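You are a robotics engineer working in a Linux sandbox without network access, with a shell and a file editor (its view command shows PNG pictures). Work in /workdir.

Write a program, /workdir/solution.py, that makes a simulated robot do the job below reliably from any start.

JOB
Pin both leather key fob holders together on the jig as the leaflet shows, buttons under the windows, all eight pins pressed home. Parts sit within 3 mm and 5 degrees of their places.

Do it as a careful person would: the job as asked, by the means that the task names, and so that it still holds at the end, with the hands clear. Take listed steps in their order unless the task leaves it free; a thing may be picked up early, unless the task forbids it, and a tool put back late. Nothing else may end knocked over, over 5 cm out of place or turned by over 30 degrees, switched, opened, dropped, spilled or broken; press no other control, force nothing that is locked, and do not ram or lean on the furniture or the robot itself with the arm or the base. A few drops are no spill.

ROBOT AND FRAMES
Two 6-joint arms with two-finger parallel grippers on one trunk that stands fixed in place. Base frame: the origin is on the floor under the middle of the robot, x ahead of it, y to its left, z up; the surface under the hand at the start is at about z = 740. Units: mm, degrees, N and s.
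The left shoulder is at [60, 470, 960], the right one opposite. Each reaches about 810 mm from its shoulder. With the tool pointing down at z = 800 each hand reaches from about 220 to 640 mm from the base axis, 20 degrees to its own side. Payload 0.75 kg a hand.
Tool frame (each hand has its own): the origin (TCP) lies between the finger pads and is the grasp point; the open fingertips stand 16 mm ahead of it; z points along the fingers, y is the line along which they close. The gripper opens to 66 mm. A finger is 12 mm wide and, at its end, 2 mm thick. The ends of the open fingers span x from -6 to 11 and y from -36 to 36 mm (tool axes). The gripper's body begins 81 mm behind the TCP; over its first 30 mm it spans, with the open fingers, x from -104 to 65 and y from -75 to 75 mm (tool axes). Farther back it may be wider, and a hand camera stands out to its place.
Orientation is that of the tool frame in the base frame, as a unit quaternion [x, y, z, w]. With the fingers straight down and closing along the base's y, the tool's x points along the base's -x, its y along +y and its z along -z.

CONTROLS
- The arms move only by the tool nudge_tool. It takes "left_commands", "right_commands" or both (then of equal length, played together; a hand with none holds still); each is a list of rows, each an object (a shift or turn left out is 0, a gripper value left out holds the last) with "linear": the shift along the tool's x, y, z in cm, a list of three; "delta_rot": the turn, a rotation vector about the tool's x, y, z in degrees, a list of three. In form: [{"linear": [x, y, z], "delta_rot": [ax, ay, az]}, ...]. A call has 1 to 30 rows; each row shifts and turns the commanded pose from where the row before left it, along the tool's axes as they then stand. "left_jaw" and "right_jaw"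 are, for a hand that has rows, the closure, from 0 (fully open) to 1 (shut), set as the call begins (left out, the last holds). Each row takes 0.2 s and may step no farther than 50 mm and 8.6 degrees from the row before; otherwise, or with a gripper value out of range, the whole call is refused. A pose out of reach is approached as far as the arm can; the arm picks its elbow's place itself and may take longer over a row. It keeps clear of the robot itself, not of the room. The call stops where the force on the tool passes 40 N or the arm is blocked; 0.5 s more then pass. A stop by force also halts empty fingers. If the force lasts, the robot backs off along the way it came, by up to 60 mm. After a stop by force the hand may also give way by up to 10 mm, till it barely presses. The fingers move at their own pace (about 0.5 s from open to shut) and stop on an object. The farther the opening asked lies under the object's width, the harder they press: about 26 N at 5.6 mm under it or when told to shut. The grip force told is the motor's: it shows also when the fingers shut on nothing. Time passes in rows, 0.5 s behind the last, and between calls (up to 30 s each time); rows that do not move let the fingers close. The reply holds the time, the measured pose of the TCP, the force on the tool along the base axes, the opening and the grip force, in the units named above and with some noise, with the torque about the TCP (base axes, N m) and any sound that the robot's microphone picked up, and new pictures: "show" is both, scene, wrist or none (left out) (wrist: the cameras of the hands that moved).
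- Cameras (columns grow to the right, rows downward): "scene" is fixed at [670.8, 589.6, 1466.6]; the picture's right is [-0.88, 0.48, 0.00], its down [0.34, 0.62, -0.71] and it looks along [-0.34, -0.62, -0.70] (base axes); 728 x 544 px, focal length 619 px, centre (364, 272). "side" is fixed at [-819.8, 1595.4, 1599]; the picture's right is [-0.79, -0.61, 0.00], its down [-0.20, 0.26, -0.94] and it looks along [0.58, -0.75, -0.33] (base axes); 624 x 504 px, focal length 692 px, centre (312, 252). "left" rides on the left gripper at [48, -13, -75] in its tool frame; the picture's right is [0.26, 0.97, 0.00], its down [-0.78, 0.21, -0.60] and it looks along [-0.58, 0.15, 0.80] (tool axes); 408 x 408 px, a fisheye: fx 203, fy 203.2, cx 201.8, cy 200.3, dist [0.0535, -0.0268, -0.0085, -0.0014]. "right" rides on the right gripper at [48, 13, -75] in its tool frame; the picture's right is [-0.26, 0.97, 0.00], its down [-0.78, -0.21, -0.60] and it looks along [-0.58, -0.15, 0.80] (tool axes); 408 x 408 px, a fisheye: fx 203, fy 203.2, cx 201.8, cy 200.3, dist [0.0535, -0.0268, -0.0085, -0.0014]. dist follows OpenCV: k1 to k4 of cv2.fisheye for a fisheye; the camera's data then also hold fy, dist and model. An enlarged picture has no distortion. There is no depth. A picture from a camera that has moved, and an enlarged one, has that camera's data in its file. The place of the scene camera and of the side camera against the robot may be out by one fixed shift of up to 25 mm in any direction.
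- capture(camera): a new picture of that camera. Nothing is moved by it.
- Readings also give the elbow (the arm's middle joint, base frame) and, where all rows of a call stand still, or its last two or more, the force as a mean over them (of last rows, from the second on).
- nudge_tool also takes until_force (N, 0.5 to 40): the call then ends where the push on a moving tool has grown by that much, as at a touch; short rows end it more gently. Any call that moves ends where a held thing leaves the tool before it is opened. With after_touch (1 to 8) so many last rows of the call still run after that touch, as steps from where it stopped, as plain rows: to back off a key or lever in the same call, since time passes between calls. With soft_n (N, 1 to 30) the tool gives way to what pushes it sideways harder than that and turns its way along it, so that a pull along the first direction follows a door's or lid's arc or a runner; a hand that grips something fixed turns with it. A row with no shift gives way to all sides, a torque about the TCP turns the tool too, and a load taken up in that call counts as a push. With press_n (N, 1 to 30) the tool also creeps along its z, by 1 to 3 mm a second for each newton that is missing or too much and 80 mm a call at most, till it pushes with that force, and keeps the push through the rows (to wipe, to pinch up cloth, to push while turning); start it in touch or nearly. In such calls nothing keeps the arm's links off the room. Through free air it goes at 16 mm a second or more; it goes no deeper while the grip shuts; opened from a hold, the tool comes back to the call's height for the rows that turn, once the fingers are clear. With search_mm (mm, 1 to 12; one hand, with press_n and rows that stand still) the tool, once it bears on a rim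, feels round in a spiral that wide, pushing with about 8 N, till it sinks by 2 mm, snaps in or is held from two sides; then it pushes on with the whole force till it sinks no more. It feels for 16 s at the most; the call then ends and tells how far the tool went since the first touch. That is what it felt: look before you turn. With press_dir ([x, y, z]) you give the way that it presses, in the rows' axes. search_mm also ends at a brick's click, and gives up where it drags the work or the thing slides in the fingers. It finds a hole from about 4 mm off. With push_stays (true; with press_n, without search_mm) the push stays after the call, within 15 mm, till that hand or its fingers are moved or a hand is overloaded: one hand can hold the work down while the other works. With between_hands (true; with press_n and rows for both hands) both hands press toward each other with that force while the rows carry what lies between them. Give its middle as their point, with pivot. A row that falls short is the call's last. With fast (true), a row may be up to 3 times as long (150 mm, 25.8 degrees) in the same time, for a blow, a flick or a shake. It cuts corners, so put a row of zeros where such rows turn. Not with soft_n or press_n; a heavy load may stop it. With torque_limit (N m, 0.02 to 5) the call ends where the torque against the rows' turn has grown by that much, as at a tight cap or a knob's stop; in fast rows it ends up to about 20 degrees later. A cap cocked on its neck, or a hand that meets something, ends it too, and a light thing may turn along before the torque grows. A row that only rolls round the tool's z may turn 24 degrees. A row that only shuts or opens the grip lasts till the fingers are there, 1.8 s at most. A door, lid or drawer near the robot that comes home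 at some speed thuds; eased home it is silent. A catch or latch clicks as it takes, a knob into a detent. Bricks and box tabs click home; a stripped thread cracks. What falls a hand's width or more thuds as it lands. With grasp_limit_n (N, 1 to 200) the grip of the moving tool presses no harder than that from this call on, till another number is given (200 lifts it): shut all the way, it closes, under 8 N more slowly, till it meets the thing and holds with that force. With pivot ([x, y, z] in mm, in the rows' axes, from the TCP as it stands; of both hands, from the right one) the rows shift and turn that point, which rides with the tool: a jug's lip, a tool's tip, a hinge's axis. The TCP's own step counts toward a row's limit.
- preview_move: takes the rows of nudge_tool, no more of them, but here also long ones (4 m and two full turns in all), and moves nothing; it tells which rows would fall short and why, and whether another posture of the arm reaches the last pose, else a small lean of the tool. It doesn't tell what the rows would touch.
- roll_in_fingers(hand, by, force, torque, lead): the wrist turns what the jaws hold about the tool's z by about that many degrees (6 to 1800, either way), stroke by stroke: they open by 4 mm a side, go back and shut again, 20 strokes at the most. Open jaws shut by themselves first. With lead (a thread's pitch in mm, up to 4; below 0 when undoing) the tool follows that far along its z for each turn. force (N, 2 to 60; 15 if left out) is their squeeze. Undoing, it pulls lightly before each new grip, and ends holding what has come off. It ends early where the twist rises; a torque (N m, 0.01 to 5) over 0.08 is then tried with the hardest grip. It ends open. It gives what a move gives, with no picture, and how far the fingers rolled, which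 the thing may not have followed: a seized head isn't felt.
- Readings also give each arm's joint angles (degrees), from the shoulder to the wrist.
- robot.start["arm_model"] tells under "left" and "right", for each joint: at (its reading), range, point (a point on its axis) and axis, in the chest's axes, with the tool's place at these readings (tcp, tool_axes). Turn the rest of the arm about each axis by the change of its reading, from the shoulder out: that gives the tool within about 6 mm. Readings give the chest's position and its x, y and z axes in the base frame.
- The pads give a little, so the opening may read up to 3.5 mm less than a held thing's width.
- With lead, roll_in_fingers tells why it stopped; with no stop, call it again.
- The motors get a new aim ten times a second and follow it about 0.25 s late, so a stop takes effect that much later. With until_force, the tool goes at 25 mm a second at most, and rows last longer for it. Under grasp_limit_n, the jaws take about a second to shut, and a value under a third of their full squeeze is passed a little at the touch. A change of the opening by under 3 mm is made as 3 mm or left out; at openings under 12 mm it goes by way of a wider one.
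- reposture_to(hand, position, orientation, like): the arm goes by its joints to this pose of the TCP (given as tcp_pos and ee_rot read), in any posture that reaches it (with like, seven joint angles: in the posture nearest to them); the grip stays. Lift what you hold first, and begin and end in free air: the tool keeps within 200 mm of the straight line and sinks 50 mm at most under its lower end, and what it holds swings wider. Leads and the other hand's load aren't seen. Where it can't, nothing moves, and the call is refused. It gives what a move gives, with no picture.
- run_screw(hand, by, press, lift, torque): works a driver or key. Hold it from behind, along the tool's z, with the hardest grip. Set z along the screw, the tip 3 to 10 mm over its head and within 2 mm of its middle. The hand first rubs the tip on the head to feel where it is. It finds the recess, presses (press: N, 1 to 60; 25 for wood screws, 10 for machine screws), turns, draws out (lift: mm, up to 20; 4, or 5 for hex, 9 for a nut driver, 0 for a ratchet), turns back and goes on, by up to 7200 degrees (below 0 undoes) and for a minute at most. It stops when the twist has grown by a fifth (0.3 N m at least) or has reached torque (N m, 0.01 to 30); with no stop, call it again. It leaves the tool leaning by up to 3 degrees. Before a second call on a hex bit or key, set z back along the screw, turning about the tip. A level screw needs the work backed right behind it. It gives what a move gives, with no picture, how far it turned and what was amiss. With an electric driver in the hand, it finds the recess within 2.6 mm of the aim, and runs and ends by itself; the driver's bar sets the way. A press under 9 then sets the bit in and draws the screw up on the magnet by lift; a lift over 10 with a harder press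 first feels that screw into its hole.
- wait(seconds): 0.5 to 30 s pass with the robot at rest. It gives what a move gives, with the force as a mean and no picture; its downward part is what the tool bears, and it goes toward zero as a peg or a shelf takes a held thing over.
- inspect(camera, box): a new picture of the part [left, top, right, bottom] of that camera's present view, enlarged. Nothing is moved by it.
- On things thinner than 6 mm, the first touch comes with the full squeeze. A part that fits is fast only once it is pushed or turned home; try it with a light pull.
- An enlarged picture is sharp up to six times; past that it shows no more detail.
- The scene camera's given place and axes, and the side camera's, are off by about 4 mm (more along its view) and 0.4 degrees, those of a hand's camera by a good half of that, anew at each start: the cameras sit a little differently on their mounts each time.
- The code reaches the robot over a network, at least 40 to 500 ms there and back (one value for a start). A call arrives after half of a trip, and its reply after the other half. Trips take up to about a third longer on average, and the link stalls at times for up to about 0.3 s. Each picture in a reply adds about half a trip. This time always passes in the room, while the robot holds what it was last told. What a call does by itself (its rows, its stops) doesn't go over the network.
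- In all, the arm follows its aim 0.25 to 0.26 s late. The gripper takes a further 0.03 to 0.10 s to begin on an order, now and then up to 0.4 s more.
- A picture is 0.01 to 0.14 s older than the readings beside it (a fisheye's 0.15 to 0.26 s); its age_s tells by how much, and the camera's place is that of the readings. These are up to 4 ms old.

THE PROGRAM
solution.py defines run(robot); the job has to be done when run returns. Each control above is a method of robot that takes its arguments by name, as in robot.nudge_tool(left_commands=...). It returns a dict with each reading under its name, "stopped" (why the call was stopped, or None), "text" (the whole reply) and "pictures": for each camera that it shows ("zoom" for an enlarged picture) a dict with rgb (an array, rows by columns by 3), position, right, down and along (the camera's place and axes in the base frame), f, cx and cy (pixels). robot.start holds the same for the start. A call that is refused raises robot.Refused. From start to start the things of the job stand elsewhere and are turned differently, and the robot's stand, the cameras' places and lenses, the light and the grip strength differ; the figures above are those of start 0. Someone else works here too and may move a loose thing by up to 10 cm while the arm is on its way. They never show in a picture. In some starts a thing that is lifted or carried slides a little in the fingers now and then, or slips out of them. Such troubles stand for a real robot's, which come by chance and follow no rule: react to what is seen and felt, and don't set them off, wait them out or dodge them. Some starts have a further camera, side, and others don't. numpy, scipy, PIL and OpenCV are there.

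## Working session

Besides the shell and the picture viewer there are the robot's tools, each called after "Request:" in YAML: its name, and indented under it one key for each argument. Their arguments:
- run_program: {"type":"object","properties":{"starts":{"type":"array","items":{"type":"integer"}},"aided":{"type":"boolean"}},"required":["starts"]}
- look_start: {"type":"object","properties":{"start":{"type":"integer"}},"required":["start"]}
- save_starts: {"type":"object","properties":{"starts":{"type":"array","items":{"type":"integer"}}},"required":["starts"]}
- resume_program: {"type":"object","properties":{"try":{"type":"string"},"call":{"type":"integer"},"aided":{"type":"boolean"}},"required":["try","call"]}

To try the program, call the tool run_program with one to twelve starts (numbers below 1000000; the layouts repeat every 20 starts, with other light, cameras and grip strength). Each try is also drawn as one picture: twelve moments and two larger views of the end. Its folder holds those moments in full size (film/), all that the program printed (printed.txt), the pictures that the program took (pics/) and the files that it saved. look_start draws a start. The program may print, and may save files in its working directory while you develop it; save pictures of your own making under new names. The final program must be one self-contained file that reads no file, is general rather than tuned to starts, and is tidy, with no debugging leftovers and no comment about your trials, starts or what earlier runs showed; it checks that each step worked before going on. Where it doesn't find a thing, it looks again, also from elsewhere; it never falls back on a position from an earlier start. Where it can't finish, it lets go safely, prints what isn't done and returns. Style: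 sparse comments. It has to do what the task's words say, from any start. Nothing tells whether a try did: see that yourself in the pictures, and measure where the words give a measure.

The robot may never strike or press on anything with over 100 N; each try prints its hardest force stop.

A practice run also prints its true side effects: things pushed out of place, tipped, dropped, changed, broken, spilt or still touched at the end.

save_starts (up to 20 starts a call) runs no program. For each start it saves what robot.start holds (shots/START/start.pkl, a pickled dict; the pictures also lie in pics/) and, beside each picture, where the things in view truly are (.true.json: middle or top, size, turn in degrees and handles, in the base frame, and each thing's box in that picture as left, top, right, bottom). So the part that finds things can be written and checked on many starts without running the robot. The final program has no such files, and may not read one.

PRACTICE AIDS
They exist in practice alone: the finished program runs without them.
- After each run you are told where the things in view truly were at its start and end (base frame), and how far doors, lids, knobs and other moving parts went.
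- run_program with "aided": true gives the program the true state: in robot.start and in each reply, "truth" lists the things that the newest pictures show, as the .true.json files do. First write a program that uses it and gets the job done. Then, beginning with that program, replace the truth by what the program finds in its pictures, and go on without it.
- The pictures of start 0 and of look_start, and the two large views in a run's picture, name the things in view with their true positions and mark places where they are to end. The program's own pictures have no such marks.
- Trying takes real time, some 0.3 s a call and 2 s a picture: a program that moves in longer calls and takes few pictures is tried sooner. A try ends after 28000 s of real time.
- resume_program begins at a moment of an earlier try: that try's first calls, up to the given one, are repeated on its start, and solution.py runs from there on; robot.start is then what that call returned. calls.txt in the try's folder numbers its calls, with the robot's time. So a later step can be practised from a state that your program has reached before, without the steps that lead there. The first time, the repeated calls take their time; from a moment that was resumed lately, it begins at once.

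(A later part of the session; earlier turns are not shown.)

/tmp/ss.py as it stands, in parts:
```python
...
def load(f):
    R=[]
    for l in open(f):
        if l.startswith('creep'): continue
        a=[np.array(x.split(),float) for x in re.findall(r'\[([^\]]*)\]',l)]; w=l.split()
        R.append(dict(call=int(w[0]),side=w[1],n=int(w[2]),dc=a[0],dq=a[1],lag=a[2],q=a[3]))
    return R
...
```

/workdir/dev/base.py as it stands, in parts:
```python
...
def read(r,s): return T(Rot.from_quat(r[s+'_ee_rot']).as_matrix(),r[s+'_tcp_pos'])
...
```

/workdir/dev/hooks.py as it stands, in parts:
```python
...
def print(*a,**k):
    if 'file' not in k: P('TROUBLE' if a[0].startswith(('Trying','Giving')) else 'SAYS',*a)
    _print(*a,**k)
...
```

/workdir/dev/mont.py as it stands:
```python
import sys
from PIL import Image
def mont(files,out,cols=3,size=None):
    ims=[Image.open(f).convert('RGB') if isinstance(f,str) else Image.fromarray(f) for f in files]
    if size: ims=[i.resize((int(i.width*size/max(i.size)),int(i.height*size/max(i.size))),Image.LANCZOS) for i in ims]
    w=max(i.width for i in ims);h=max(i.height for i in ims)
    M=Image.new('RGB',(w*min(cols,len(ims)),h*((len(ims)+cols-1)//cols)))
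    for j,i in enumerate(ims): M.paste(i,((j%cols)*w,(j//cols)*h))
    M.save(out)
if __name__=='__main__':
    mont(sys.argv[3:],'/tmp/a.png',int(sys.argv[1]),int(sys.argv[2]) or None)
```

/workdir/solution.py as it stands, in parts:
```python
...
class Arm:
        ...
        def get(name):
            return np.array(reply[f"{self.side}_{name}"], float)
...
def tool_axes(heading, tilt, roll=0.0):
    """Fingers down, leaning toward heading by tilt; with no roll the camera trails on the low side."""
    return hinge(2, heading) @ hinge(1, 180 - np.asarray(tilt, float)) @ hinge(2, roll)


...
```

```bash
cd /workdir; cat src/g_job.py | tail -n +421; cat dev/hooks.py; cat dev/mk.sh dev/res.sh
```

```text
    # ---- the leaflet's steps

    def attempt(self, step, *what):
        """Takes a step; after one that went wrong, gets clear and notes whether the hand has lost its load."""
        try:
            if self.lost_at is not None and not self.active.held:
                return self.search()
            step(*what)
        except (Trouble, ValueError, self.robot.Refused) as trouble:
            print(f"Trying again: {trouble}.")
            arm, self.setbacks = self.active, self.setbacks + 1
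            arm.snags += [] if arm.aim is None else [arm.aim]
            arm.note(self.robot.wait(seconds=0.5))
            if arm.held and arm.gap < 3:
                self.note_slip(arm)
            self.rise(arm, 20)
        self.active.aim = None

    def advance(self):
        bench = self.bench
        parts = [bench.parts[kind, side] for kind in LAYERS for side in (1, -1)]
        due = [body for body in parts if body not in self.laid]
        if self.doubted:
            return self.check_stack(self.doubted)
        if not due and len(self.pinned) == 8:
            return self.press(min(self.pinned.keys() - self.pressed))
        at_hand = [body for body in due[:1] or bench.pins if body in bench.loose and body not in self.pinned.values()]
        if at_hand or self.active.held:
            self.bring(at_hand)
        else:
            self.search()

    @property
    def progress(self):
        return len(self.laid) + len(self.pinned) + len(self.pressed)

    def work(self):
        self.survey()
        for _ in range(8):
            pins = [pin for pin in self.bench.pins if boxed_in(self.bench, pin)]
            if not pins and self.lost_at is None:
                break
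            self.attempt(self.bring, pins, False)
        best = idle = 0
        while len(self.pressed) < 8 and idle < 30:
            self.attempt(self.advance)
            best, idle = max(best, self.progress), 0 if self.progress > best else idle + 1

    def finish(self):
        """Puts down whatever is still held, presses the pins that stand, and takes the hands away."""
        arm = self.active
        if arm is None:
            return
        for _ in range(3):
            if arm.held:
                self.attempt(self.bring, [], False)
        if arm.held:
            self.release(arm)
        self.lost_at = None
        for hole in sorted(self.pinned.keys() - self.pressed):
            self.attempt(self.press, hole)
        self.park(self.active)

    def report(self):
        undone = [f"the {body} is not on the jig" for body in self.bench.parts.values() if body not in self.laid]
        undone += [f"{8 - len(self.pressed)} of the eight pins are not pressed home"] * (len(self.pressed) < 8)
        print("Not done: " + "; ".join(undone) + "." if undone else "Both holders are pinned, all eight pins home.")


def run(robot):
    job = Job(robot)
    for stage in (job.work, job.finish):
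        try:
            stage()
        except (Trouble, ValueError, robot.Refused) as trouble:
            print(f"Giving up: {trouble}.")
    job.report()


# ==== dev hooks
import pickle, time, traceback, functools
np.set_printoptions(precision=2,suppress=True,linewidth=220)
_out=open('dbg.txt','w'); _n=[0]; JOB=[None]; _calls=[0]; _t=[0]; _pic=[None]; _last=[None]
def P(*a): print('[%d]'%_calls[0],*[round(float(x),2) if isinstance(x,(float,np.floating)) else x for x in a],file=_out,flush=True)
def overlay(v,bodies,scene,spacing=3):
    e=Edges(v,bodies,scene,3,spacing); im=v.rgb.astype(np.uint8).copy()
    if len(e):
        ok=((e.peaks>0.25)&(np.abs(e.places)<1.5)).any(1)
        for p,o in zip(e.uv,ok): cv2.circle(im,(int(round((p[0]-.5)*16)),int(round((p[1]-.5)*16))),11,(0,255,255) if o else (255,0,0),-1,cv2.LINE_AA,4)
    return im
def save(tag,v,bodies,scene):
    _n[0]+=1; f='o%03d_%s.jpg'%(_n[0],tag); cv2.imwrite(f,overlay(v,bodies,scene+[b for b in bodies if b not in scene])[...,::-1]); return f
def rel(b):
    M=inv(JOB[0].bench.board.pose)@b.pose
    if b.kind=='pin': return '%s at %s head %.0f pitch %.1f'%(b,M[:3,3].round(1),np.degrees(np.arctan2(-M[1,2],-M[0,2])),np.degrees(np.arcsin(-np.clip(M[2,2],-1,1))))
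    return '%s at %s rot %s'%(b,M[:3,3].round(1),turn_of(M[:3,:3]).round(1))
def describe(T):
    z=T[:3,2]; return 'head %.0f tilt %.0f camz %.1f yz %.1f'%(np.degrees(np.arctan2(z[1],z[0])),np.degrees(np.arccos(-z[2])),T[2,0],T[2,1])
def sh(): return '%.2f/%d'%(_last[0].share,_last[0].count)
def hook(cls,name):
    def deco(f):
        old=getattr(cls,name); setattr(cls,name,lambda *a,**k:f(old,*a,**k)); return f
    return deco
_fit=fit
def fit(*a,**k):
    _last[0]=_fit(*a,**k); return _last[0]
_known=[]
def truth_log(tr):
    tr=tr['things'] if isinstance(tr,dict) else tr
    held=[a.pose@a.hold for a in JOB[0].bench.arms if a.held] if JOB[0] else []
    for t in tr:
        c=np.array(t.get('centre',t.get('top',[0,0,0])),float); y=t.get('yaw',0) or 0; ti=t.get('tilt',0) or 0
        if any(n==t['name'] and np.abs(c-k).max()<1.5 and (abs((y-ky+180)%360-180)<1.5 or ('pin' in n and (ti<30 or ti>150))) and abs(ti-kt)<2.5 for n,k,ky,kt in _known): continue
        if any(np.linalg.norm(M[:3,3]-c)<22 for M in held) and c[2]>800: continue
        _known.append((t['name'],c,y,ti))
        if _calls[0]>0: P('      truth',t['name'],c,'yaw',y,'tilt',ti)
class Spy:
    def __init__(s,r):
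        s.r=r; s.start=r.start; s.Refused=r.Refused; s.truth=r.start.get('truth')
        if s.truth: truth_log(s.truth)
    def __getattr__(s,n):
        def f(**k):
            r=getattr(s.r,n)(**k); _calls[0]+=1; _t[0]=r.get('t',_t[0])
            if r.get('truth'): s.truth=r['truth']; truth_log(r['truth'])
            extra=[l for l in r['text'].split('\n') if not l.startswith(('left','right','chest','t:','stops so far')) and n in ('nudge_tool','wait')]
            if extra or r.get('stopped'): P('  !!',r.get('stopped'),extra)
            return r
        return f
@hook(Bench,'register')
def _(old,self,arm,views,marks,*a):
    T=arm.pose; r=old(self,arm,views,marks,*a); g=gap_between(T,arm.pose)
    P('    reg' if r else '    REGFAIL',arm.side,g,sh(),save('reg',views[0],marks,self.bodies(arm)) if not r or np.abs(g[:3]).max()>2.5 else ''); return r
@hook(Bench,'picture')
def _(old,self,arm,around=None):
    _pic[0]=old(self,arm,around); return _pic[0]
@hook(Bench,'measure_fingers')
def _(old,self,arm):
    c=arm.camera
    try: old(self,arm)
    finally: P('fingers',gap_between(c,arm.camera),sh(),save('fing',_pic[0],arm.fingers,self.bodies(arm)))
@hook(Bench,'confirm')
def _(old,self,arm,body,place,wide):
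    ok=old(self,arm,body,place,wide); sc=self.bodies(arm)
    r=fit_body([_pic[0]],body,sc,spread_of(.001,.001),1) if ok else Fit()
    P(' confirm',ok,rel(body) if ok else '%s %s'%(body,place[:3,3]-self.board.at),'%.2f/%d'%(r.share,r.count),save('conf',_pic[0],[body] if ok else [self.board],sc)); return ok
@hook(Bench,'measure_hold')
def _(old,self,arm,views):
    h=arm.hold; r=old(self,arm,views)
    P('    hold' if r else '    HOLDFAIL',gap_between(h,arm.hold),sh(),'gap',arm.gap,save('hold',views[-1],[arm.held]+self.fixed,self.bodies(arm)) if not r or arm.held.kind!='pin' or not JOB[0].leg.last else ''); return r
@hook(Bench,'sharpen')
def _(old,self,arm,views,marks):
    T=arm.pose; old(self,arm,views,marks); P('    sharp',gap_between(T,arm.pose),sh())
@hook(Bench,'refit')
def _(old,self,arm,views,body,*a):
    r=old(self,arm,views,body,*a); _fits.append('%.2f/%d'%(r[0].share,r[0].count)); return r
_fits=[]
@hook(Bench,'spy')
def _(old,self,arm,body,*a):
    M=body.pose; del _fits[:]; r=old(self,arm,body,*a)
    P('    spy' if r else '    SPYFAIL',gap_between(M,body.pose),_fits,save('spy',_pic[0],[body]+arm.fingers,self.bodies(arm))); return r
@hook(Bench,'track')
def _(old,self,arm,views,body):
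    M=body.pose; r=old(self,arm,views,body)
    P('    track' if r else '    TRACKFAIL',gap_between(M,body.pose),'off',gap_between(self.place_of(body.kind,body.side),body.pose),sh(),save('track',views[-1],[arm.held,body]+self.fixed,self.bodies(arm))); return r
@hook(Arm,'home_in')
def _(old,self,point,goal,*a,**k):
    m=apply(self.pose,point)-goal; n=_calls[0]; r=old(self,point,goal,*a,**k); P('    home_in',m,'->',apply(self.pose,point)-goal,_calls[0]-n,'calls',r); return r
@hook(Arm,'sink')
def _(old,self,point,goal,*a):
    m=apply(self.pose,point)-goal; n=_calls[0]; _trail[0]=[]
    try: return old(self,point,goal,*a)
    finally: P('    sink',a,m,'->',apply(self.pose,point)-goal,_calls[0]-n,'calls',np.array(_trail[0])-goal[2]); _trail[0]=None
_trail=[None]
@hook(Arm,'trim')
def _(old,self,point,goal,w,o=0,push=None):
    old(self,point,goal,w,o,push)
    if _trail[0] is not None: _trail[0].append(apply(self.pose,point)[2])
    if _pushing[0] is not None: P('      push',push,apply(self.pose,point)-_pushing[0][0],'dF',(force_of(self)-_pushing[0][1]).round())
    elif push: P('      trim',push,apply(self.pose,point)-goal)
def force_of(a): return np.array(a.reply.get(a.side+'_mean force',a.reply[a.side+'_ft_force']),float)
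_pushing=[None]
@hook(Job,'push')
def _(old,self,arm,point,goal,*a):
    _pushing[0]=(goal,force_of(arm))
    try: r=old(self,arm,point,goal,*a)
    finally: _pushing[0]=None
    P('  PUSHED',r); return r
@hook(Job,'steer')
def _(old,self,arm,*a):
    T,pts=old(self,arm,*a); P('   steered',np.array(arm.miss(T,pts)),gap_between(T,arm.pose)[3:]); return T,pts
@hook(Arm,'set_jaws')
def _(old,self,o,**k):
    r=old(self,o,**k); P('    jaws',o,self.gap,self.reply[self.side+'_gripper_force']); return r
@hook(Job,'pick')
def _(old,self,L):
    P('PICK',L.arm.side,rel(L.body),describe(L.source@L.grasp.tools),'w',L.grasp.width,'open',L.grasp.opening,'cost',L.cost,'last',L.last); return old(self,L)
@hook(Job,'set_down')
def _(old,self,L):
    P('STOP',L.body,(L.place[:3,3]-self.bench.board.at).round(),describe(L.place@inv(L.arm.hold))); return old(self,L)
@hook(Job,'lay')
def _(old,self,L):
    P('LAY',L.body,describe(L.place@inv(L.arm.hold))); return old(self,L)
@hook(Job,'insert')
def _(old,self,L,hole):
    P('INSERT',hole,self.tries[hole],describe(L.place@inv(L.arm.hold))); _pic[0]=None
    try: old(self,L,hole)
    finally:
        if not L.arm.held: P('RESULT pin',L.body.at-self.home_of(hole)[:3,3],'lean',lean_of(L.body.pose),sh(),save('pin',_pic[0],[L.body],self.bench.bodies(L.arm)))
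@hook(Job,'seated')
def _(old,self,arm,body):
    try: return old(self,arm,body)
    finally: P('RESULT',body,gap_between(self.bench.place_of(body.kind,body.side),body.pose),sh(),save('result',_pic[0],[body,self.bench.jig],self.bench.bodies(arm)))
@hook(Job,'press')
def _(old,self,hole):
    P('PRESS',hole); old(self,hole)
@hook(Job,'drag')
def _(old,self,bodies):
    P('DRAG',[rel(b) for b in bodies])
    try: old(self,bodies)
    finally: P('DRAGGED',[rel(b) for b in bodies],self.active.side,describe(self.active.pose))
@hook(Job,'rise')
def _(old,self,arm,*a,**k):
    if np.any(k.get('aside',0)): P('  WAYOUT',k['aside'])
    old(self,arm,*a,**k)
@hook(Job,'hover')
def _(old,self,arm,*a):
    P('  hover',arm.side,np.round(a)); old(self,arm,*a)
@hook(Job,'attempt')
def _(old,self,*a):
    snapshot(self); return old(self,*a)
_print=print
def print(*a,**k):
    if 'file' not in k: P('TROUBLE' if a[0].startswith(('Trying','Giving')) else 'SAYS',*a)
    _print(*a,**k)
_run=run
_Job=Job
def run(robot):
    global Job
    t=time.process_time()
    if 'STATE' in globals():
        job=restore(robot,STATE); job.survey=lambda:None
    else: job=JOB[0]=_Job(Spy(robot))
    Job=lambda r:job
    try: _run(job.robot)
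    except Exception: P('FAILED',traceback.format_exc())
    for a in job.bench.arms: P('friction',a.friction.x)
    P('END cpu',time.process_time()-t,'t',_t[0])
def snapshot(job):
    b=job.bench; ix=b.loose.index
    st=dict(call=_calls[0],fixed=[x.pose for x in b.fixed],leaflet=b.leaflet.pose,platform=b.platform.pose,
      loose=[(x.kind,x.side,x.pose) for x in b.loose],active=b.arms.index(job.active) if job.active else None,
      pinned={h:ix(p) for h,p in job.pinned.items()},laid=[ix(x) for x in job.laid],
      more={k:getattr(job,k) for k in ('pressed','tries','lost_at','doubted','drags','setbacks')},leg=job.leg and (float(job.leg.grasp.opening),job.leg.last),
      arms=[dict(x=a.calibration.x,P=a.calibration.P,camera=a.camera,friction=(a.friction.x,a.friction.P),command=a.command,chain=dict(a.chain.__dict__),
                 lens={k:v for k,v in a.lens.__dict__.items() if k!='rgb'},held=ix(a.held) if a.held else None,hold=a.hold,snags=a.snags,posture=a.calibration.posture) for a in b.arms])
    pickle.dump(st,open('ck%04d.pkl'%_calls[0],'wb'))
def restore(robot,st):
    spy=Spy(robot); start=dict(robot.start); _calls[0]=st['call']
    dummy=dict(rgb=np.zeros((408,408,3)),f=200,cx=200,cy=200,right=[1,0,0],down=[0,1,0],along=[0,0,1],position=[0,0,0])
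    start['pictures']={'left':dummy,'right':dummy}; spy.start=start
    job=JOB[0]=_Job(spy); b=job.bench
    for x,M in zip(b.fixed,st['fixed']): x.pose=M
    b.leaflet.pose,b.platform.pose,b.loose=st['leaflet'],st['platform'],[]
    for k,s,M in st['loose']:
        x=Body('pin',b.pin_shape,M,s) if k=='pin' else b.parts[k,s]; x.pose=M; b.loose.append(x)
    for a,d in zip(b.arms,st['arms']):
        a.chain.__dict__.update(d['chain']); a.lens.__dict__.update(d['lens']); a.note(start); a.snags=d['snags']; a.calibration.posture=d['posture']
        a.calibration.x,a.calibration.P,a.camera,a.hold=d['x'],d['P'],d['camera'],d['hold']; a.take_over()
        if isinstance(d['friction'],tuple): a.command=d['command']; a.friction.x,a.friction.P=d['friction']
        else: a.chain.high=a.chain.high+[0,3,0,0,0,0]
        a.held=None if d['held'] is None else b.loose[d['held']]
    job.active=None if st['active'] is None else b.arms[st['active']]
    job.pinned={h:b.loose[i] for h,i in st.get('pinned',{}).items()}; job.laid={b.loose[i] for i in st['laid']}; job.__dict__.update(st['more']); job.__dict__.pop('in_vain',0)
    if st['leg']: job.leg=Leg(0,job.active,job.active.held,Grasps(pose(),0,st['leg'][0],0),None,None,st['leg'][1])
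    return job
#!/bin/bash
# build solution.py from the src modules plus an experiment
cd /workdir; cat src/[a-${UPTO:-z}]_*.py "$@" > solution.py; python -c "import ast;ast.parse(open('solution.py').read())"
#!/bin/bash
# dev/res.sh RUNDIR CALL script : build solution.py that resumes from a checkpoint
cd /workdir; python - "$1" "$2" > /tmp/_state.py <<'X'
import sys,base64,zlib
print("import base64,zlib\nSTATE=pickle.loads(zlib.decompress(base64.b64decode(%r)))"%base64.b64encode(zlib.compress(open('%s/ck%04d.pkl'%(sys.argv[1],int(sys.argv[2])),'rb').read())))
X
shift; shift; dev/mk.sh dev/hooks.py /tmp/_state.py "$@"
```

```bash
cd /workdir; ls -t runs/049_start77/pics | grep png | sort -n | tail -12; ls runs/049_start77/film; ls runs/049_start60/film; ls runs/049_start60/pics | grep png | sort -n | wc -l; awk '{print $1,$2,$4}' runs/049_start60/calls.txt | tail -3; python dev/mont.py 3 520 $(ls runs/049_start77/pics/*.png | sort -t/ -k4 -n | tail -6)
```

```text
1130_right.png
1131_zoom.png
1150_right.png
1151_zoom.png
1154_right.png
1171_right.png
1187_right.png
1205_right.png
1225_right.png
1245_left.png
1262_left.png
1279_left.png
00_0s.png
01_59s.png
02_113s.png
03_201s.png
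04_310s.png
05_491s.png
06_710s.png
07_875s.png
08_1087s.png
09_1410s.png
10_1743s.png
11_2097s.png
00_0s.png
01_47s.png
02_129s.png
03_212s.png
04_332s.png
05_515s.png
06_795s.png
07_979s.png
08_1211s.png
09_1497s.png
10_2046s.png
11_2363s.png
267
1334 2354.6 nudge_tool
1335 2361.5 nudge_tool
1336 2362.6 nudge_tool
```

View /tmp/a.png

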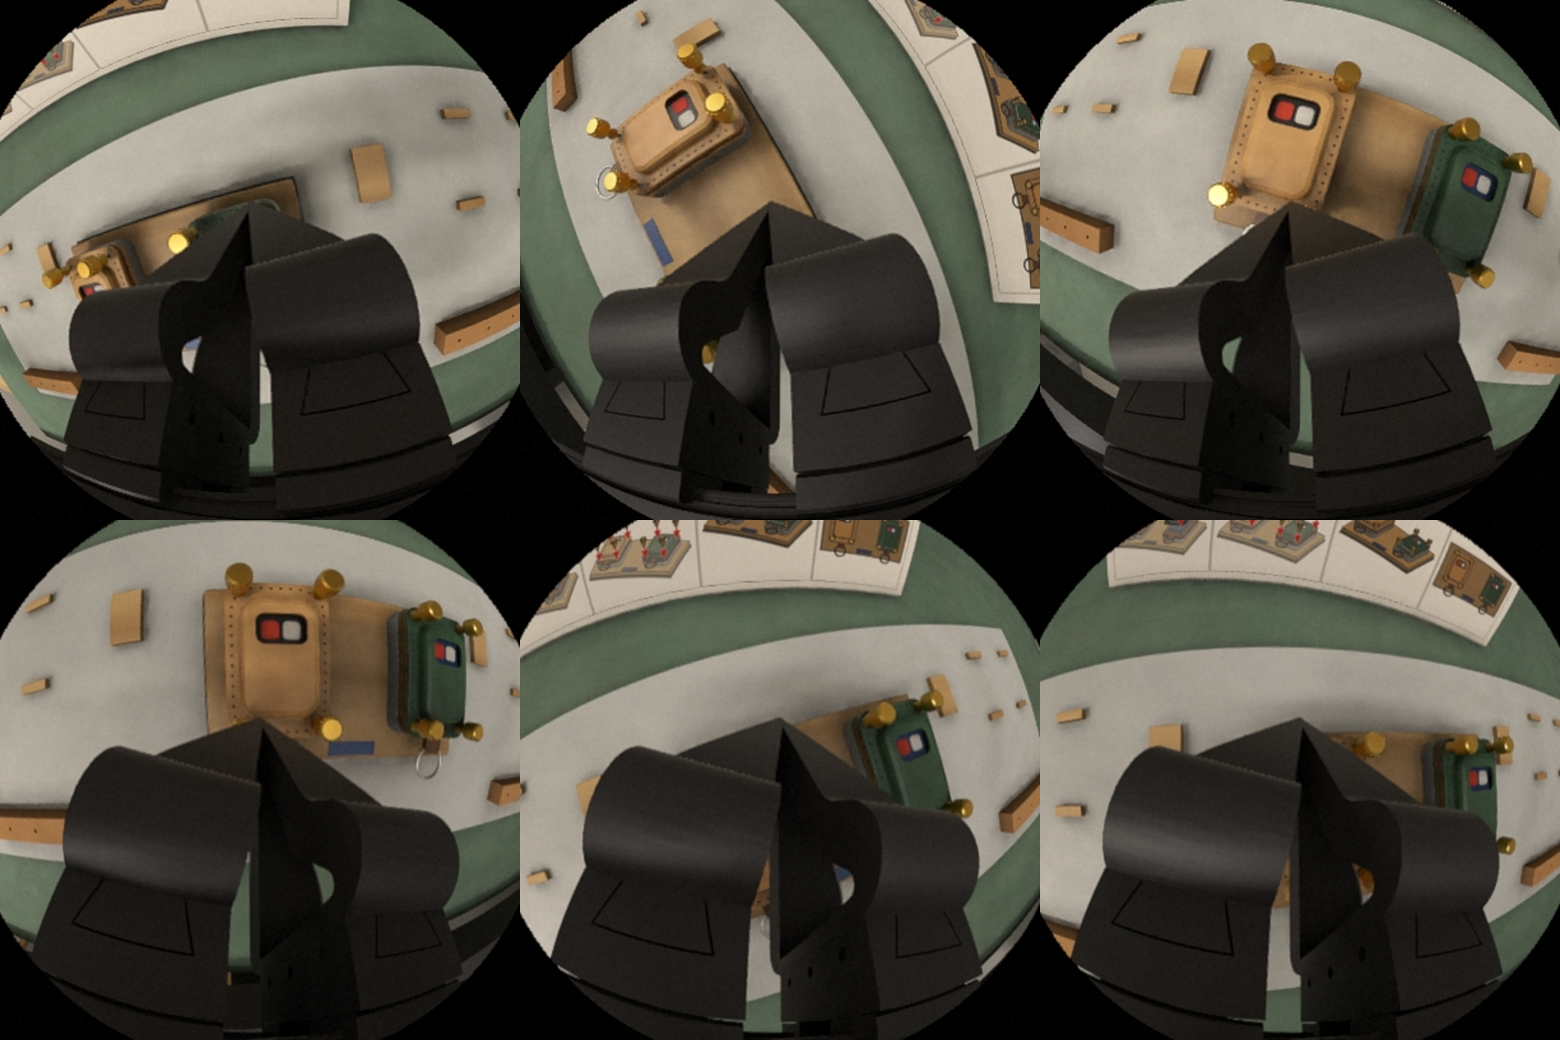

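```bash
cd /workdir; cp solution.py /tmp/solution_049.py; cat > dev/e_peek.py <<'X'


def run(robot):
    r = robot.start
    for side, y in (("right", -60),):
        R = tool_axes(60, 30, 180)
        r = robot.reposture_to(hand=side, position=[470, y, 930], orientation=Rotation.from_matrix(R).as_quat().tolist())
        r = robot.capture(camera=side)
        tr = r["truth"]
        for t in (tr["things"] if isinstance(tr, dict) else tr):
            print(t["name"], t.get("centre", t.get("top")), t.get("yaw"), t.get("tilt"))
X
cat src/a_*.py src/b_*.py src/c_*.py src/d_*.py dev/e_peek.py > solution.py; python -c "import ast;ast.parse(open('solution.py').read())"; tail -1 runs/049_start77/calls.txt
```

```text
1225 2097.0 s nudge_tool
```

Request:
resume_program:
  try: "049_start77"
  call: 1225
  aided: true

```text
start 77: the program ran to its end; ended at 2099 s after 2 calls; force stops 0; side effects: none; picture: runs/050_start77/film.png
truly, at the start (base frame, mm): plain shell middle [555.0, 120.0, 763.0], turned 0.0 degrees; car remote middle [626.0, 5.0, 761.0], turned 28.0 degrees; ring welt middle [539.0, 208.0, 761.0], turned 0.0 degrees; window shell middle [555.0, 296.0, 765.0], turned 0.0 degrees; plain shell middle [555.0, -190.0, 763.0], turned 0.0 degrees; car remote middle [392.0, -160.0, 761.0], turned -88.0 degrees; ring welt middle [539.0, -278.0, 761.0], turned 0.0 degrees; window shell middle [555.0, -366.0, 765.0], turned 0.0 degrees; stitching pin middle [343.0, 269.0, 746.0], turned -89.0 degrees; stitching pin middle [418.0, 341.0, 758.0], turned 69.0 degrees; stitching pin middle [373.0, 20.0, 758.0], turned -7.0 degrees; stitching pin middle [354.0, -38.0, 758.0], turned 88.0 degrees; stitching pin middle [407.0, 5.0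, 758.0], turned 173.0 degrees; stitching pin middle [427.0, -348.0, 758.0], turned -108.0 degrees; stitching pin middle [440.0, -283.0, 758.0], turned -110.0 degrees; stitching pin middle [383.0, -400.0, 758.0], turned 5.0 degrees
truly, at the end (base frame, mm): plain shell middle [510.0, 21.0, 783.0], turned 0.0 degrees; car remote middle [511.0, 21.0, 791.0], turned 0.0 degrees; ring welt middle [494.0, 21.0, 790.0], turned 0.0 degrees; window shell middle [510.0, 21.0, 798.0], turned 0.0 degrees; plain shell middle [511.0, -91.0, 783.0], turned 0.0 degrees; car remote middle [511.0, -91.0, 791.0], turned 0.0 degrees; ring welt middle [494.0, -91.0, 790.0], turned 0.0 degrees; window shell middle [510.0, -91.0, 798.0], turned 0.0 degrees; stitching pin middle [474.0, -113.0, 797.0], turned -126.0 degrees; stitching pin middle [474.0, -1.0, 797.0], turned 145.0 degrees; stitching pin middle [547.0, -1.0, 797.0], turned 175.0 degrees; stitching pin middle [547.0, -70.0, 797.0], turned -126.0 degrees; stitching pin middle [547.0, 42.0, 797.0], turned 126.0 degrees; stitching pin middle [547.0, -113.0, 797.0], turned -165.0 degrees; stitching pin middle [474.0, 42.0, 797.0], turned -143.0 degrees; pinning jig middle [505.0, -35.0, 768.0], turned -90.0 degrees
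plain shell [510.0, 21.0, 783.0] 0.0 0
car remote [511.0, 21.0, 791.0] 0.0 0
ring welt [494.0, 21.0, 790.0] 0.0 0
window shell [510.0, 21.0, 798.0] 0.0 0
plain shell [511.0, -91.0, 783.0] 0.0 0
car remote [511.0, -91.0, 791.0] 0.0 0
ring welt [494.0, -91.0, 790.0] 0.0 0
window shell [510.0, -91.0, 798.0] 0.0 0
stitching pin [474.0, -113.0, 797.0] -126.0 0
stitching pin [474.0, -1.0, 797.0] 145.0 0
stitching pin [547.0, -1.0, 797.0] 175.0 0
stitching pin [547.0, -70.0, 797.0] -126.0 0
stitching pin [547.0, 42.0, 797.0] 126.0 0
stitching pin [547.0, -113.0, 797.0] -165.0 0
stitching pin [474.0, 42.0, 797.0] -143.0 0
stitching pin [474.0, -70.0, 797.0] -144.0 0
```

```bash
cd /workdir; cp /tmp/solution_049.py solution.py; grep -n "wait" runs/049_start60/calls.txt; python - <<'X'
import glob,json,os
fs=sorted(glob.glob('/workdir/runs/049_start60/pics/*.json'),key=lambda f:int(os.path.basename(f).split('_')[0]))
for f in fs:
    d=json.load(open(f)); n=int(os.path.basename(f).split('_')[0])
    if 'zoom' not in f and n>500: print(os.path.basename(f),[round(x) for x in d['position']],[round(x,2) for x in d['along']])
X
```

```text
6:6 19.7 s wait
10:10 23.3 s wait
19:19 34.0 s wait
25:25 42.0 s wait
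29:29 48.3 s wait
35:35 68.8 s wait
39:39 72.7 s wait
44:44 79.5 s wait
47:47 84.4 s wait
50:50 89.6 s wait
53:53 98.8 s wait
59:59 105.1 s wait
70:70 122.4 s wait
84:84 155.2 s wait
97:97 170.0 s wait
106:106 186.2 s wait
124:124 220.3 s wait
134:134 234.8 s wait
141:141 245.4 s wait
146:146 250.6 s wait
156:156 264.7 s wait
163:163 285.9 s wait
169:169 292.5 s wait
176:176 303.0 s wait
182:182 309.4 s wait
192:192 323.9 s wait
197:197 337.7 s wait
202:202 342.8 s wait
218:218 375.9 s wait
230:230 390.9 s wait
238:238 401.6 s wait
242:242 409.4 s wait
248:248 415.9 s wait
259:259 435.3 s wait
267:267 444.3 s wait
275:275 455.0 s wait
282:282 476.5 s wait
290:290 486.7 s wait
299:299 500.9 s wait
312:312 519.0 s wait
337:337 557.6 s wait
344:344 578.9 s wait
350:350 585.5 s wait
360:360 601.4 s wait
367:367 609.2 s wait
386:386 637.4 s wait
393:393 658.8 s wait
399:399 665.4 s wait
408:408 681.3 s wait
414:414 687.8 s wait
423:423 700.2 s wait
429:429 717.4 s wait
435:435 724.0 s wait
444:444 740.4 s wait
451:451 748.2 s wait
460:460 760.7 s wait
467:467 781.2 s wait
473:473 787.5 s wait
488:488 815.0 s wait
494:494 821.4 s wait
513:513 852.3 s wait
519:519 871.8 s wait
526:526 879.5 s wait
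537:537 903.6 s wait
543:543 910.0 s wait
561:561 939.6 s wait
567:567 959.4 s wait
575:575 968.4 s wait
592:592 998.6 s wait
598:598 1005.1 s wait
616:616 1034.5 s wait
623:623 1058.0 s wait
629:629 1064.5 s wait
642:642 1095.9 s wait
649:649 1103.8 s wait
662:662 1122.7 s wait
669:669 1132.1 s wait
689:689 1164.6 s wait
694:694 1178.3 s wait
700:700 1185.0 s wait
721:721 1227.3 s wait
728:728 1235.0 s wait
746:746 1262.4 s wait
752:752 1284.7 s wait
759:759 1293.1 s wait
762:762 1295.6 s wait
765:765 1303.3 s wait
771:771 1309.6 s wait
786:786 1331.8 s wait
789:789 1341.0 s wait
792:792 1343.5 s wait
795:795 1351.4 s wait
798:798 1353.8 s wait
801:801 1364.4 s wait
808:808 1371.9 s wait
828:828 1401.9 s wait
832:832 1421.3 s wait
839:839 1430.1 s wait
858:858 1458.3 s wait
863:863 1479.2 s wait
866:866 1481.6 s wait
872:872 1507.6 s wait
884:884 1522.1 s wait
897:897 1545.1 s wait
908:908 1560.9 s wait
915:915 1568.5 s wait
925:925 1587.9 s wait
937:937 1603.7 s wait
953:953 1630.2 s wait
959:959 1652.2 s wait
962:962 1654.7 s wait
967:967 1674.9 s wait
975:975 1683.9 s wait
986:986 1703.9 s wait
996:996 1720.5 s wait
1003:1003 1728.2 s wait
1014:1014 1751.5 s wait
1020:1020 1758.1 s wait
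1042:1042 1793.4 s wait
1048:1048 1815.2 s wait
1051:1051 1817.7 s wait
1054:1054 1826.8 s wait
1069:1069 1848.3 s wait
1073:1073 1855.2 s wait
1088:1088 1876.9 s wait
1092:1092 1885.0 s wait
1099:1099 1892.7 s wait
1106:1106 1901.3 s wait
1117:1117 1925.0 s wait
1131:1131 1958.9 s wait
1138:1138 1966.6 s wait
1148:1148 1986.1 s wait
1154:1154 1992.5 s wait
1176:1176 2027.5 s wait
1180:1180 2036.4 s wait
1199:1199 2072.2 s wait
1216:1216 2107.3 s wait
1234:1234 2145.2 s wait
1258:1258 2193.2 s wait
1279:1279 2241.2 s wait
1299:1299 2286.2 s wait
1319:1319 2329.6 s wait
501_right.json [416, -73, 890] [0.61, -0.19, -0.77]
511_right.json [418, -71, 907] [0.61, -0.2, -0.77]
518_left.json [322, 43, 832] [0.08, -0.89, -0.46]
524_left.json [326, 43, 820] [0.08, -0.89, -0.46]
540_left.json [493, 80, 923] [-0.11, -0.37, -0.92]
546_left.json [491, 81, 909] [-0.12, -0.37, -0.92]
566_left.json [494, 78, 918] [-0.12, -0.36, -0.92]
572_right.json [253, 25, 835] [0.93, -0.13, -0.36]
579_right.json [255, 23, 820] [0.93, -0.12, -0.35]
591_right.json [442, -67, 930] [0.44, 0.14, -0.89]
597_right.json [444, -64, 920] [0.44, 0.13, -0.89]
616_right.json [443, -63, 926] [0.44, 0.12, -0.89]
622_left.json [568, 232, 835] [0.11, -0.88, -0.47]
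630_left.json [565, 235, 819] [0.11, -0.88, -0.46]
648_left.json [450, 16, 930] [0.39, -0.24, -0.89]
654_left.json [451, 14, 921] [0.38, -0.23, -0.89]
673_left.json [452, 12, 926] [0.38, -0.23, -0.89]
680_right.json [273, -425, 833] [0.08, 0.9, -0.42]
686_right.json [277, -428, 821] [0.08, 0.91, -0.42]
700_right.json [441, -107, 934] [0.44, 0.15, -0.89]
707_right.json [442, -108, 918] [0.44, 0.15, -0.88]
720_right.json [441, -110, 919] [0.44, 0.14, -0.89]
727_right.json [442, -108, 919] [0.44, 0.14, -0.89]
748_right.json [443, -107, 926] [0.43, 0.13, -0.89]
753_right.json [573, -436, 823] [0.28, 0.84, -0.46]
759_right.json [573, -433, 809] [0.28, 0.84, -0.46]
781_right.json [376, 20, 932] [0.31, 0.34, -0.89]
788_right.json [378, 18, 915] [0.3, 0.33, -0.89]
806_right.json [377, 17, 922] [0.3, 0.34, -0.89]
813_left.json [256, 289, 864] [0.54, -0.34, -0.77]
820_left.json [252, 290, 848] [0.5, -0.34, -0.8]
826_left.json [261, 288, 859] [0.49, -0.45, -0.75]
832_left.json [260, 288, 844] [0.49, -0.45, -0.75]
850_left.json [249, 255, 871] [0.65, -0.02, -0.76]
857_left.json [249, 237, 867] [0.7, 0.11, -0.71]
863_left.json [243, 252, 866] [0.72, 0.08, -0.69]
870_left.json [244, 253, 850] [0.72, 0.08, -0.69]
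895_left.json [341, 206, 866] [-0.45, 0.61, -0.65]
902_left.json [336, 194, 849] [-0.35, 0.69, -0.64]
926_left.json [256, -41, 865] [0.58, 0.32, -0.75]
936_right.json [280, -79, 844] [0.07, 0.83, -0.55]
948_right.json [283, -70, 839] [0.12, 0.75, -0.65]
961_right.json [289, -17, 841] [0.8, -0.15, -0.57]
972_right.json [257, -13, 836] [0.92, -0.14, -0.35]
979_right.json [258, -14, 821] [0.92, -0.15, -0.36]
990_right.json [379, -83, 930] [0.34, 0.28, -0.9]
1002_right.json [378, -84, 918] [0.35, 0.28, -0.89]
1018_right.json [381, -80, 924] [0.35, 0.27, -0.9]
1024_left.json [257, 222, 868] [0.69, 0.25, -0.68]
1033_right.json [250, 26, 857] [0.52, -0.07, -0.85]
1041_right.json [246, 23, 843] [0.53, -0.06, -0.85]
1052_right.json [341, -109, 866] [-0.03, -0.22, -0.97]
1062_right.json [310, -30, 838] [0.37, -0.86, -0.35]
1069_right.json [310, -33, 821] [0.37, -0.86, -0.35]
1080_right.json [377, -15, 931] [0.35, 0.28, -0.89]
1087_right.json [380, -16, 918] [0.35, 0.27, -0.9]
1109_right.json [380, -12, 929] [0.35, 0.26, -0.9]
1115_left.json [252, 246, 865] [0.75, 0.03, -0.66]
1121_left.json [277, 246, 865] [0.4, 0.27, -0.88]
1137_left.json [268, 241, 873] [0.41, 0.26, -0.87]
1141_left.json [292, 244, 872] [0.18, 0.28, -0.94]
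1156_left.json [280, 240, 877] [0.18, 0.29, -0.94]
1160_left.json [320, 193, 857] [-0.21, 0.79, -0.58]
1167_left.json [317, 197, 839] [-0.21, 0.79, -0.58]
1174_left.json [319, 197, 838] [-0.22, 0.79, -0.58]
1185_left.json [397, 88, 841] [-0.63, -0.43, -0.65]
1200_right.json [263, 21, 835] [0.86, 0.36, -0.37]
1207_right.json [264, 18, 818] [0.86, 0.36, -0.37]
1217_right.json [380, -127, 931] [0.35, 0.28, -0.9]
1223_right.json [381, -123, 920] [0.34, 0.27, -0.9]
1245_right.json [379, -124, 922] [0.35, 0.28, -0.9]
1249_right.json [461, -108, 931] [-0.43, -0.02, -0.9]
1269_right.json [411, -33, 927] [0.23, -0.46, -0.86]
1286_right.json [535, -110, 931] [-0.43, -0.02, -0.9]
1304_right.json [510, -46, 930] [-0.13, -0.33, -0.94]
1329_right.json [461, 12, 937] [-0.41, -0.13, -0.9]
1350_left.json [464, 40, 936] [-0.43, 0.08, -0.9]
1371_right.json [500, -1, 938] [-0.12, 0.03, -0.99]
1391_left.json [513, 21, 930] [-0.17, 0.32, -0.93]
```

```bash
cd /workdir; dev/mk.sh dev/hooks.py; cat src/e_bench.py | head -330
```

```text
# ---------------------------------------------------------------- what is where

LYING = rot_y(90)


def sure(result, share=0.5, count=30):
    return result.share >= share and result.count >= count


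def alike(body, place, other):
    """Of the poses in which a thing looks as it does at place, the one nearest to another."""
    x = place[:3, :3].T @ other[:3, 0]
    angle = math.degrees(math.atan2(x[1], x[0]))
    return place @ pose(R=rot_z({"pin": angle, "plain shell": 180 * round(angle / 180)}.get(body.kind, 0)))


def flat_turn(body, place):
    """How a thing in this pose would be turned if it lay flat."""
    return rot_z(yaw_of(place[:, 2:])) @ LYING if body.kind == "pin" else rot_z(yaw_of(place))


def best_of(tries):
    return max(tries, key=lambda t: t[0].count * t[0].share)


class Bench:
    """The model of the bench, kept in step with what the cameras see."""

    def __init__(self, robot):
        self.robot = robot
        self.arms = [Arm(robot, "left"), Arm(robot, "right")]
        self.board = Body("board", board_shape(), pose())
        self.jig = Body("jig", jig_shape(), pose([-9, 0, NEST_Z]))
        racks = [Body("rack", rack_shape(), pose([-120, 279 * k, BOARD_Z])) for k in (1, -1)]
        self.fixed = [self.board, self.jig, *racks, Body("rests", rests_shape(), pose())]
        self.leaflet = Body("leaflet", leaflet_shape(), pose([190, -70, TABLE_Z + 2]))
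        self.platform = Body("platform", platform_shape(), pose())
        self.parts = {}
        for k, colour in LEATHER.items():
            for kind, shape, y, z in (("plain shell", plain_shape(colour), 155, 765), ("welt", welt_shape(), 243, 759),
                                      ("window shell", window_shape(colour), 331, 759)):
                self.parts[kind, k] = Body(kind, shape, pose([35, k * y, z]), k)
        self.loose = list(self.parts.values())
        self.rests = {body: body.pose for body in self.loose}
        for k, colour in REMOTE.items():
            self.parts["remote", k] = Body("remote", remote_shape(colour), pose([0, 0, BOARD_Z + 8.9]), k)
        self.pin_shape = pin_shape()

    @property
    def pins(self):
        return [body for body in self.loose if body.kind == "pin"]

    def bodies(self, arm=None):
        resting = [b for b in self.loose if all(b is not a.held for a in self.arms)]
        return self.fixed + [self.leaflet, self.platform] + resting + (arm.riders() if arm else [])

    def place_of(self, kind, side):
        return self.jig.pose @ pose([0, side * NEST_Y, LAYERS[kind]])

    def terrain(self, without=None, ghosts=()):
        return Terrain([b for b in self.bodies() if b is not without] + list(ghosts))

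    def stacks(self):
        """The parts as they will lie on the jig."""
        return [Body(b.kind, b.shape, self.place_of(b.kind, b.side)) for b in self.parts.values()]

    def settle(self, body):
        """Lays a thing that was let go flat on what is under it."""
        R, rind = flat_turn(body, body.pose), rind_of(body.shape)
        base = np.array([-PIN_RADIUS * UP]) if body.kind == "pin" else rind @ R.T
        z = (self.terrain(body).under(base + body.at) - base[:, 2]).max()
        body.pose = alike(body, pose([*body.at[:2], z], R), body.pose)

    # ---- pictures

    def picture(self, arm, around=None):
        """A new picture from the hand: the whole of it, or enlarged around some points."""
        if around is None:
            view = View(self.robot.capture(camera=arm.side)["pictures"][arm.side])
        else:
            arm.lens.pose = arm.pose @ arm.camera
            uv = arm.lens.project(around)[0]
            half = np.clip(np.ptp(uv, axis=0).max() / 2, 34, 150)
            middle = np.clip((uv.min(0) + uv.max(0)) / 2, half, arm.lens.size - half)
            box = [int(v) for v in (*(middle - half), *(middle + half))]
            view = View(self.robot.inspect(camera=arm.side, box=box)["pictures"]["zoom"])
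        view.pose = arm.pose @ arm.camera
        return view

    def look(self, arm, around=None, skip=None, insist=True):
        """Takes a wide picture, and a close one if asked, and learns from them where the hand is."""
        marks = [b for b in self.bodies() if b in self.fixed or (b.kind in LAYERS and b is not skip)]
        arm.note(self.robot.wait(seconds=0.5))
        arm.calibration.age(arm.q)
        views = [self.picture(arm)]
        if not self.register(arm, views, marks, (0.7, 4, 10) if insist else (0.7, 2)) and insist:
            raise Trouble(f"the {arm.side} camera can't make out the bench")
        if around is not None:
            views.append(self.picture(arm, around() if callable(around) else around))
        return views

    def sharpen(self, arm, views, marks):
        """Learns from a close picture just where the hand is against these marks."""
        calibration, scene, T = arm.calibration, self.bodies(arm), arm.pose
        calibration.doubt(0.3)
        result = fit_camera(views[1:], marks, scene, T[:3, 3], calibration.spread(arm.q), 3, arm.riders())
        if sure(result, 0.45, 30):
            calibration.learn(arm.q, views[1].pose @ inv(arm.camera), result.information)
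        for view in views:
            view.pose = arm.pose @ arm.camera

    def register(self, arm, views, marks, doubts):
        calibration = arm.calibration
        for doubt in doubts:
            calibration.doubt(doubt)
            scene, T = self.bodies(arm), arm.pose
            result = fit_camera(views, marks, scene, T[:3, 3], calibration.spread(arm.q), 4, arm.riders())
            if sure(result, 0.45, 60) or sure(result, 0.8, 30):
                calibration.learn(arm.q, views[0].pose @ inv(arm.camera), result.information)
                return True
            for view in views:
                view.pose = T @ arm.camera
        return False

    def measure_fingers(self, arm):
        """Finds how the camera sits against the fingertips."""
        tips = apply(arm.pose, box((-8, 14), (-40, 40), (2, 18)))
        view = self.picture(arm, tips)
        scene, T = self.bodies(arm), arm.pose
        result = fit_camera([view], arm.fingers, scene, view.pose[:3, 3].copy(), spread_of(2.5, 0.25), 4)
        if not sure(result, 0.5, 80):
            raise Trouble(f"the {arm.side} camera can't make out its fingers")
        arm.camera = inv(T) @ view.pose

    def measure_hold(self, arm, views):
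        """Finds how the held thing sits in the fingers. Returns whether it could."""
        body, T, tries = arm.held, arm.pose, []
        for shift, angle in ((1.5, 3), (3, 7), (5, 14)):
            spread = np.kron(np.eye(2), T[:3, :3]) @ spread_of([shift, 0.5, shift], [0.5 * angle, angle, 0.5 * angle])
            tries.append((fit_body(views, body, self.bodies(arm), spread, 4, apply(T, PAD)), body.pose))
            if sure(tries[-1][0], 0.65, 25):
                break
        result, place = best_of(tries)
        if sure(result, 0.45, 25):
            arm.hold = inv(T) @ place
        return sure(result, 0.45, 25)

    # ---- finding things

    def find_kit(self, views):
        """Finds the board with its kit, wherever it lies in front of the robot; the fixed cameras are trusted most."""
        kit, found, likely = self.fixed + self.loose, [], (500, -40, 0)
        starts = [np.array([x, y, 0]) for x in range(380, 661, 40) for y in range(-160, 161, 40)]
        for view in views:
            tilt, tries = 0.5 if view.dist is None else 3, []
            for start in sorted(starts, key=lambda p: math.dist(p, likely)):
                view.pose = shifted(view.read, -start)
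                result = fit_camera([view], kit, kit, self.jig.at, spread_of([20, 20, 12], [tilt, tilt, 3]), 4)
                tries.append((result, view.pose))
                if sure(result, 0.6, 200):
                    break
            result, view.pose = best_of(tries)
            if sure(result, 0.4, 150):
                found.append((result.share - tilt / 10, view))
                likely = (view.read @ inv(view.pose))[:3, 3] * [1, 1, 0]
        if not found:
            raise Trouble("the kit was not found")
        best = max(found, key=lambda f: f[0])[1]
        M = best.read @ inv(best.pose)
        M = pose([*apply(M, BOARD_Z * UP)[:2], 0], rot_z(yaw_of(M)))
        for thing in kit + views:
            thing.pose = M @ thing.pose
        self.find_leaflet([view for _, view in found])

    def find_leaflet(self, views):
        tries = []
        for x in (160, 195, 230):
            for y in range(-200, 121, 64):
                self.leaflet.pose = self.board.pose @ pose([x, y, TABLE_Z + 2])
                spread = spread_of([18, 30, 0.1], [0.01, 0.01, 5])
                tries.append((fit_body(views, self.leaflet, self.bodies(), spread), self.leaflet.pose))
        self.leaflet.pose = max(tries, key=lambda t: t[0].count)[1]

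    def refit(self, arm, views, body, start, shift, angle):
        """Fits a thing that lies about, within the freedom that its lying leaves it. Returns the fit and the pose."""
        body.pose = start
        level = abs(lean_of(body.pose) - 90 * (body.kind == "pin")) < 2
        tilt = (1 if body.kind == "pin" else 0.3 + 0.1 * angle) if level else 0.7 * angle
        spread = spread_of([shift, shift, 0.3 + (0.05 if level else 0.4) * shift], [tilt, tilt, angle])
        return fit_body(views, body, self.bodies(arm), spread, 4), body.pose

    def guesses(self, body, place, view):
        """The ways in which a thing spotted at this place may be lying."""
        terrain, eye, rind = self.terrain(body), view.pose[:3, 3], rind_of(body.shape)
        ray, turns = unit(place[:3, 3] - eye), [place[:3, :3], rot_z(180) @ place[:3, :3]]
        near = apply(place, np.vstack([rind, rind * [-1, -1, -1]]) * 1.2)
        floor = terrain.under(near)
        if np.ptp(floor) > 3:
            uphill = np.r_[(floor - floor.mean()) @ near[:, :2], 0]
            for R, angle in [(R, angle) for R in turns for angle in (14, 30, 48)]:
                turns.append(turn(angle * unit(np.cross(-R[:, 2] if body.kind == "pin" else uphill, UP))) @ R)
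        poses = []
        for R in turns + [rot_y(180)] * (body.kind == "pin"):
            base = np.array([-PIN_RADIUS * UP]) if body.kind == "pin" and abs(R[2, 2]) < 0.1 else rind @ R.T
            for dx, dy in ((0, 0), (-6, -6), (-6, 6), (6, -6), (6, 6)):
                at = place[:3, 3]
                for _ in range(2):
                    z = (terrain.under(base + at + [dx, dy, 0]) - base[:, 2]).max()
                    at = eye + ray * (z - eye[2]) / ray[2]
                if all(M[1] is not R or abs(M[0][2] - z) > 4 for M in poses):
                    poses.append((at, R))
        return [pose(at, R) for at, R in poses]

    def confirm(self, arm, body, place, wide):
        """Looks closely at a place where a thing was spotted, and puts it in the model if it is there."""
        before, body.pose = body.pose, place
        radius = np.linalg.norm(corners_of(body) - body.at, axis=1).max()
        view = self.picture(arm, body.at + radius * np.vstack([np.eye(3), -np.eye(3)]))
        result, body.pose = best_of([self.refit(arm, [view], body, M, 3, 9) for M in self.guesses(body, place, wide)])
        twin = any(b is not body and b.kind == body.kind and math.dist(b.at, body.at) < 9 for b in self.loose)
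        if twin or not sure(result, 0.5, 25):
            body.pose = before
            return False
        body.pose = alike(body, body.pose, before)
        if body not in self.loose:
            self.loose.append(body)
        return True

    def spy(self, arm, body, shift=np.zeros(3)):
        """Updates the pose of a thing under the hand, which may have gone by up to shift. Returns whether it could."""
        before = body.pose
        views = self.look(arm, lambda: np.vstack([corners_of(body, 4) + k * shift for k in (0, 1)]), body, False)
        tries = [self.refit(arm, views, body, shifted(before, k * shift), 3, 4)
                 for k in np.linspace(0, 1, 1 + int(np.linalg.norm(shift) / 3.5))]
        if not sure(best_of(tries)[0], 0.65):
            tries.append(self.refit(arm, views, body, before, 7, 12))
        if not sure(best_of(tries)[0], 0.55):
            flat = pose(before[:3, 3], flat_turn(body, before))
            tries += [self.refit(arm, views, body, M, 3, 9) for M in self.guesses(body, flat, views[0])]
        result, place = best_of(tries)
        found = sure(result, 0.48)
        body.pose = alike(body, place, before) if found else before
        return found

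    def track(self, arm, views, body):
        """Follows a part that may have slid on its stack. Returns whether it is still to be seen."""
        before, tries = body.pose, []
        for shift in (1, 3):
            body.pose = before
            spread = spread_of([shift, shift, 0.01], [0.01, 0.01, shift])
            tries.append((fit_body(views, body, self.bodies(arm), spread, 4), body.pose))
        result, place = best_of(tries)
        body.pose = place if sure(result, 0.45) else before
        return sure(result, 0.45)

    def seek(self, arm, view, body, most=1):
        """Looks in a wide picture for a thing that is not in the model, or for more pins."""
        rest = {"pin": 752, "remote": BOARD_Z + 8.9, "plain shell": 760}.get(body.kind, 755)
        probe = Body(body.kind, body.shape, pose([0, 0, rest], LYING if body.kind == "pin" else np.eye(3)))
        scene, eye, misses = self.bodies(arm), view.pose[:3, 3], 0
        for place in spot(view, probe, scene, *(self.board.at[:2] + [[-260, -520], [260, 520]])):
            ray = unit(place[:3, 3] - eye)
            first = scene[cast(scene, eye, ray[None])[1][0]]
            if first.kind in ("finger", "palm", "platform", "leaflet") or ray[2] > -0.55:
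                continue
            if any(np.linalg.norm(np.cross(b.at - eye, ray)) < (8 if b in scene else 18)
                   for b in self.loose if b.kind == body.kind):
                continue
            if self.confirm(arm, body, place, view):
                body, most = Body("pin", self.pin_shape, pose()), most - 1
            else:
                misses += 1
            if most == 0 or misses == (5 if probe.kind == "pin" else 2):
                return

    @property
    def missing(self):
        return [body for body in self.parts.values() if body not in self.loose]

    def seek_missing(self, arm, view):
        for body in self.missing:
            self.seek(arm, view, body)
        if len(self.pins) < 8:
            self.seek(arm, view, Body("pin", self.pin_shape, pose()), 8 - len(self.pins))
```

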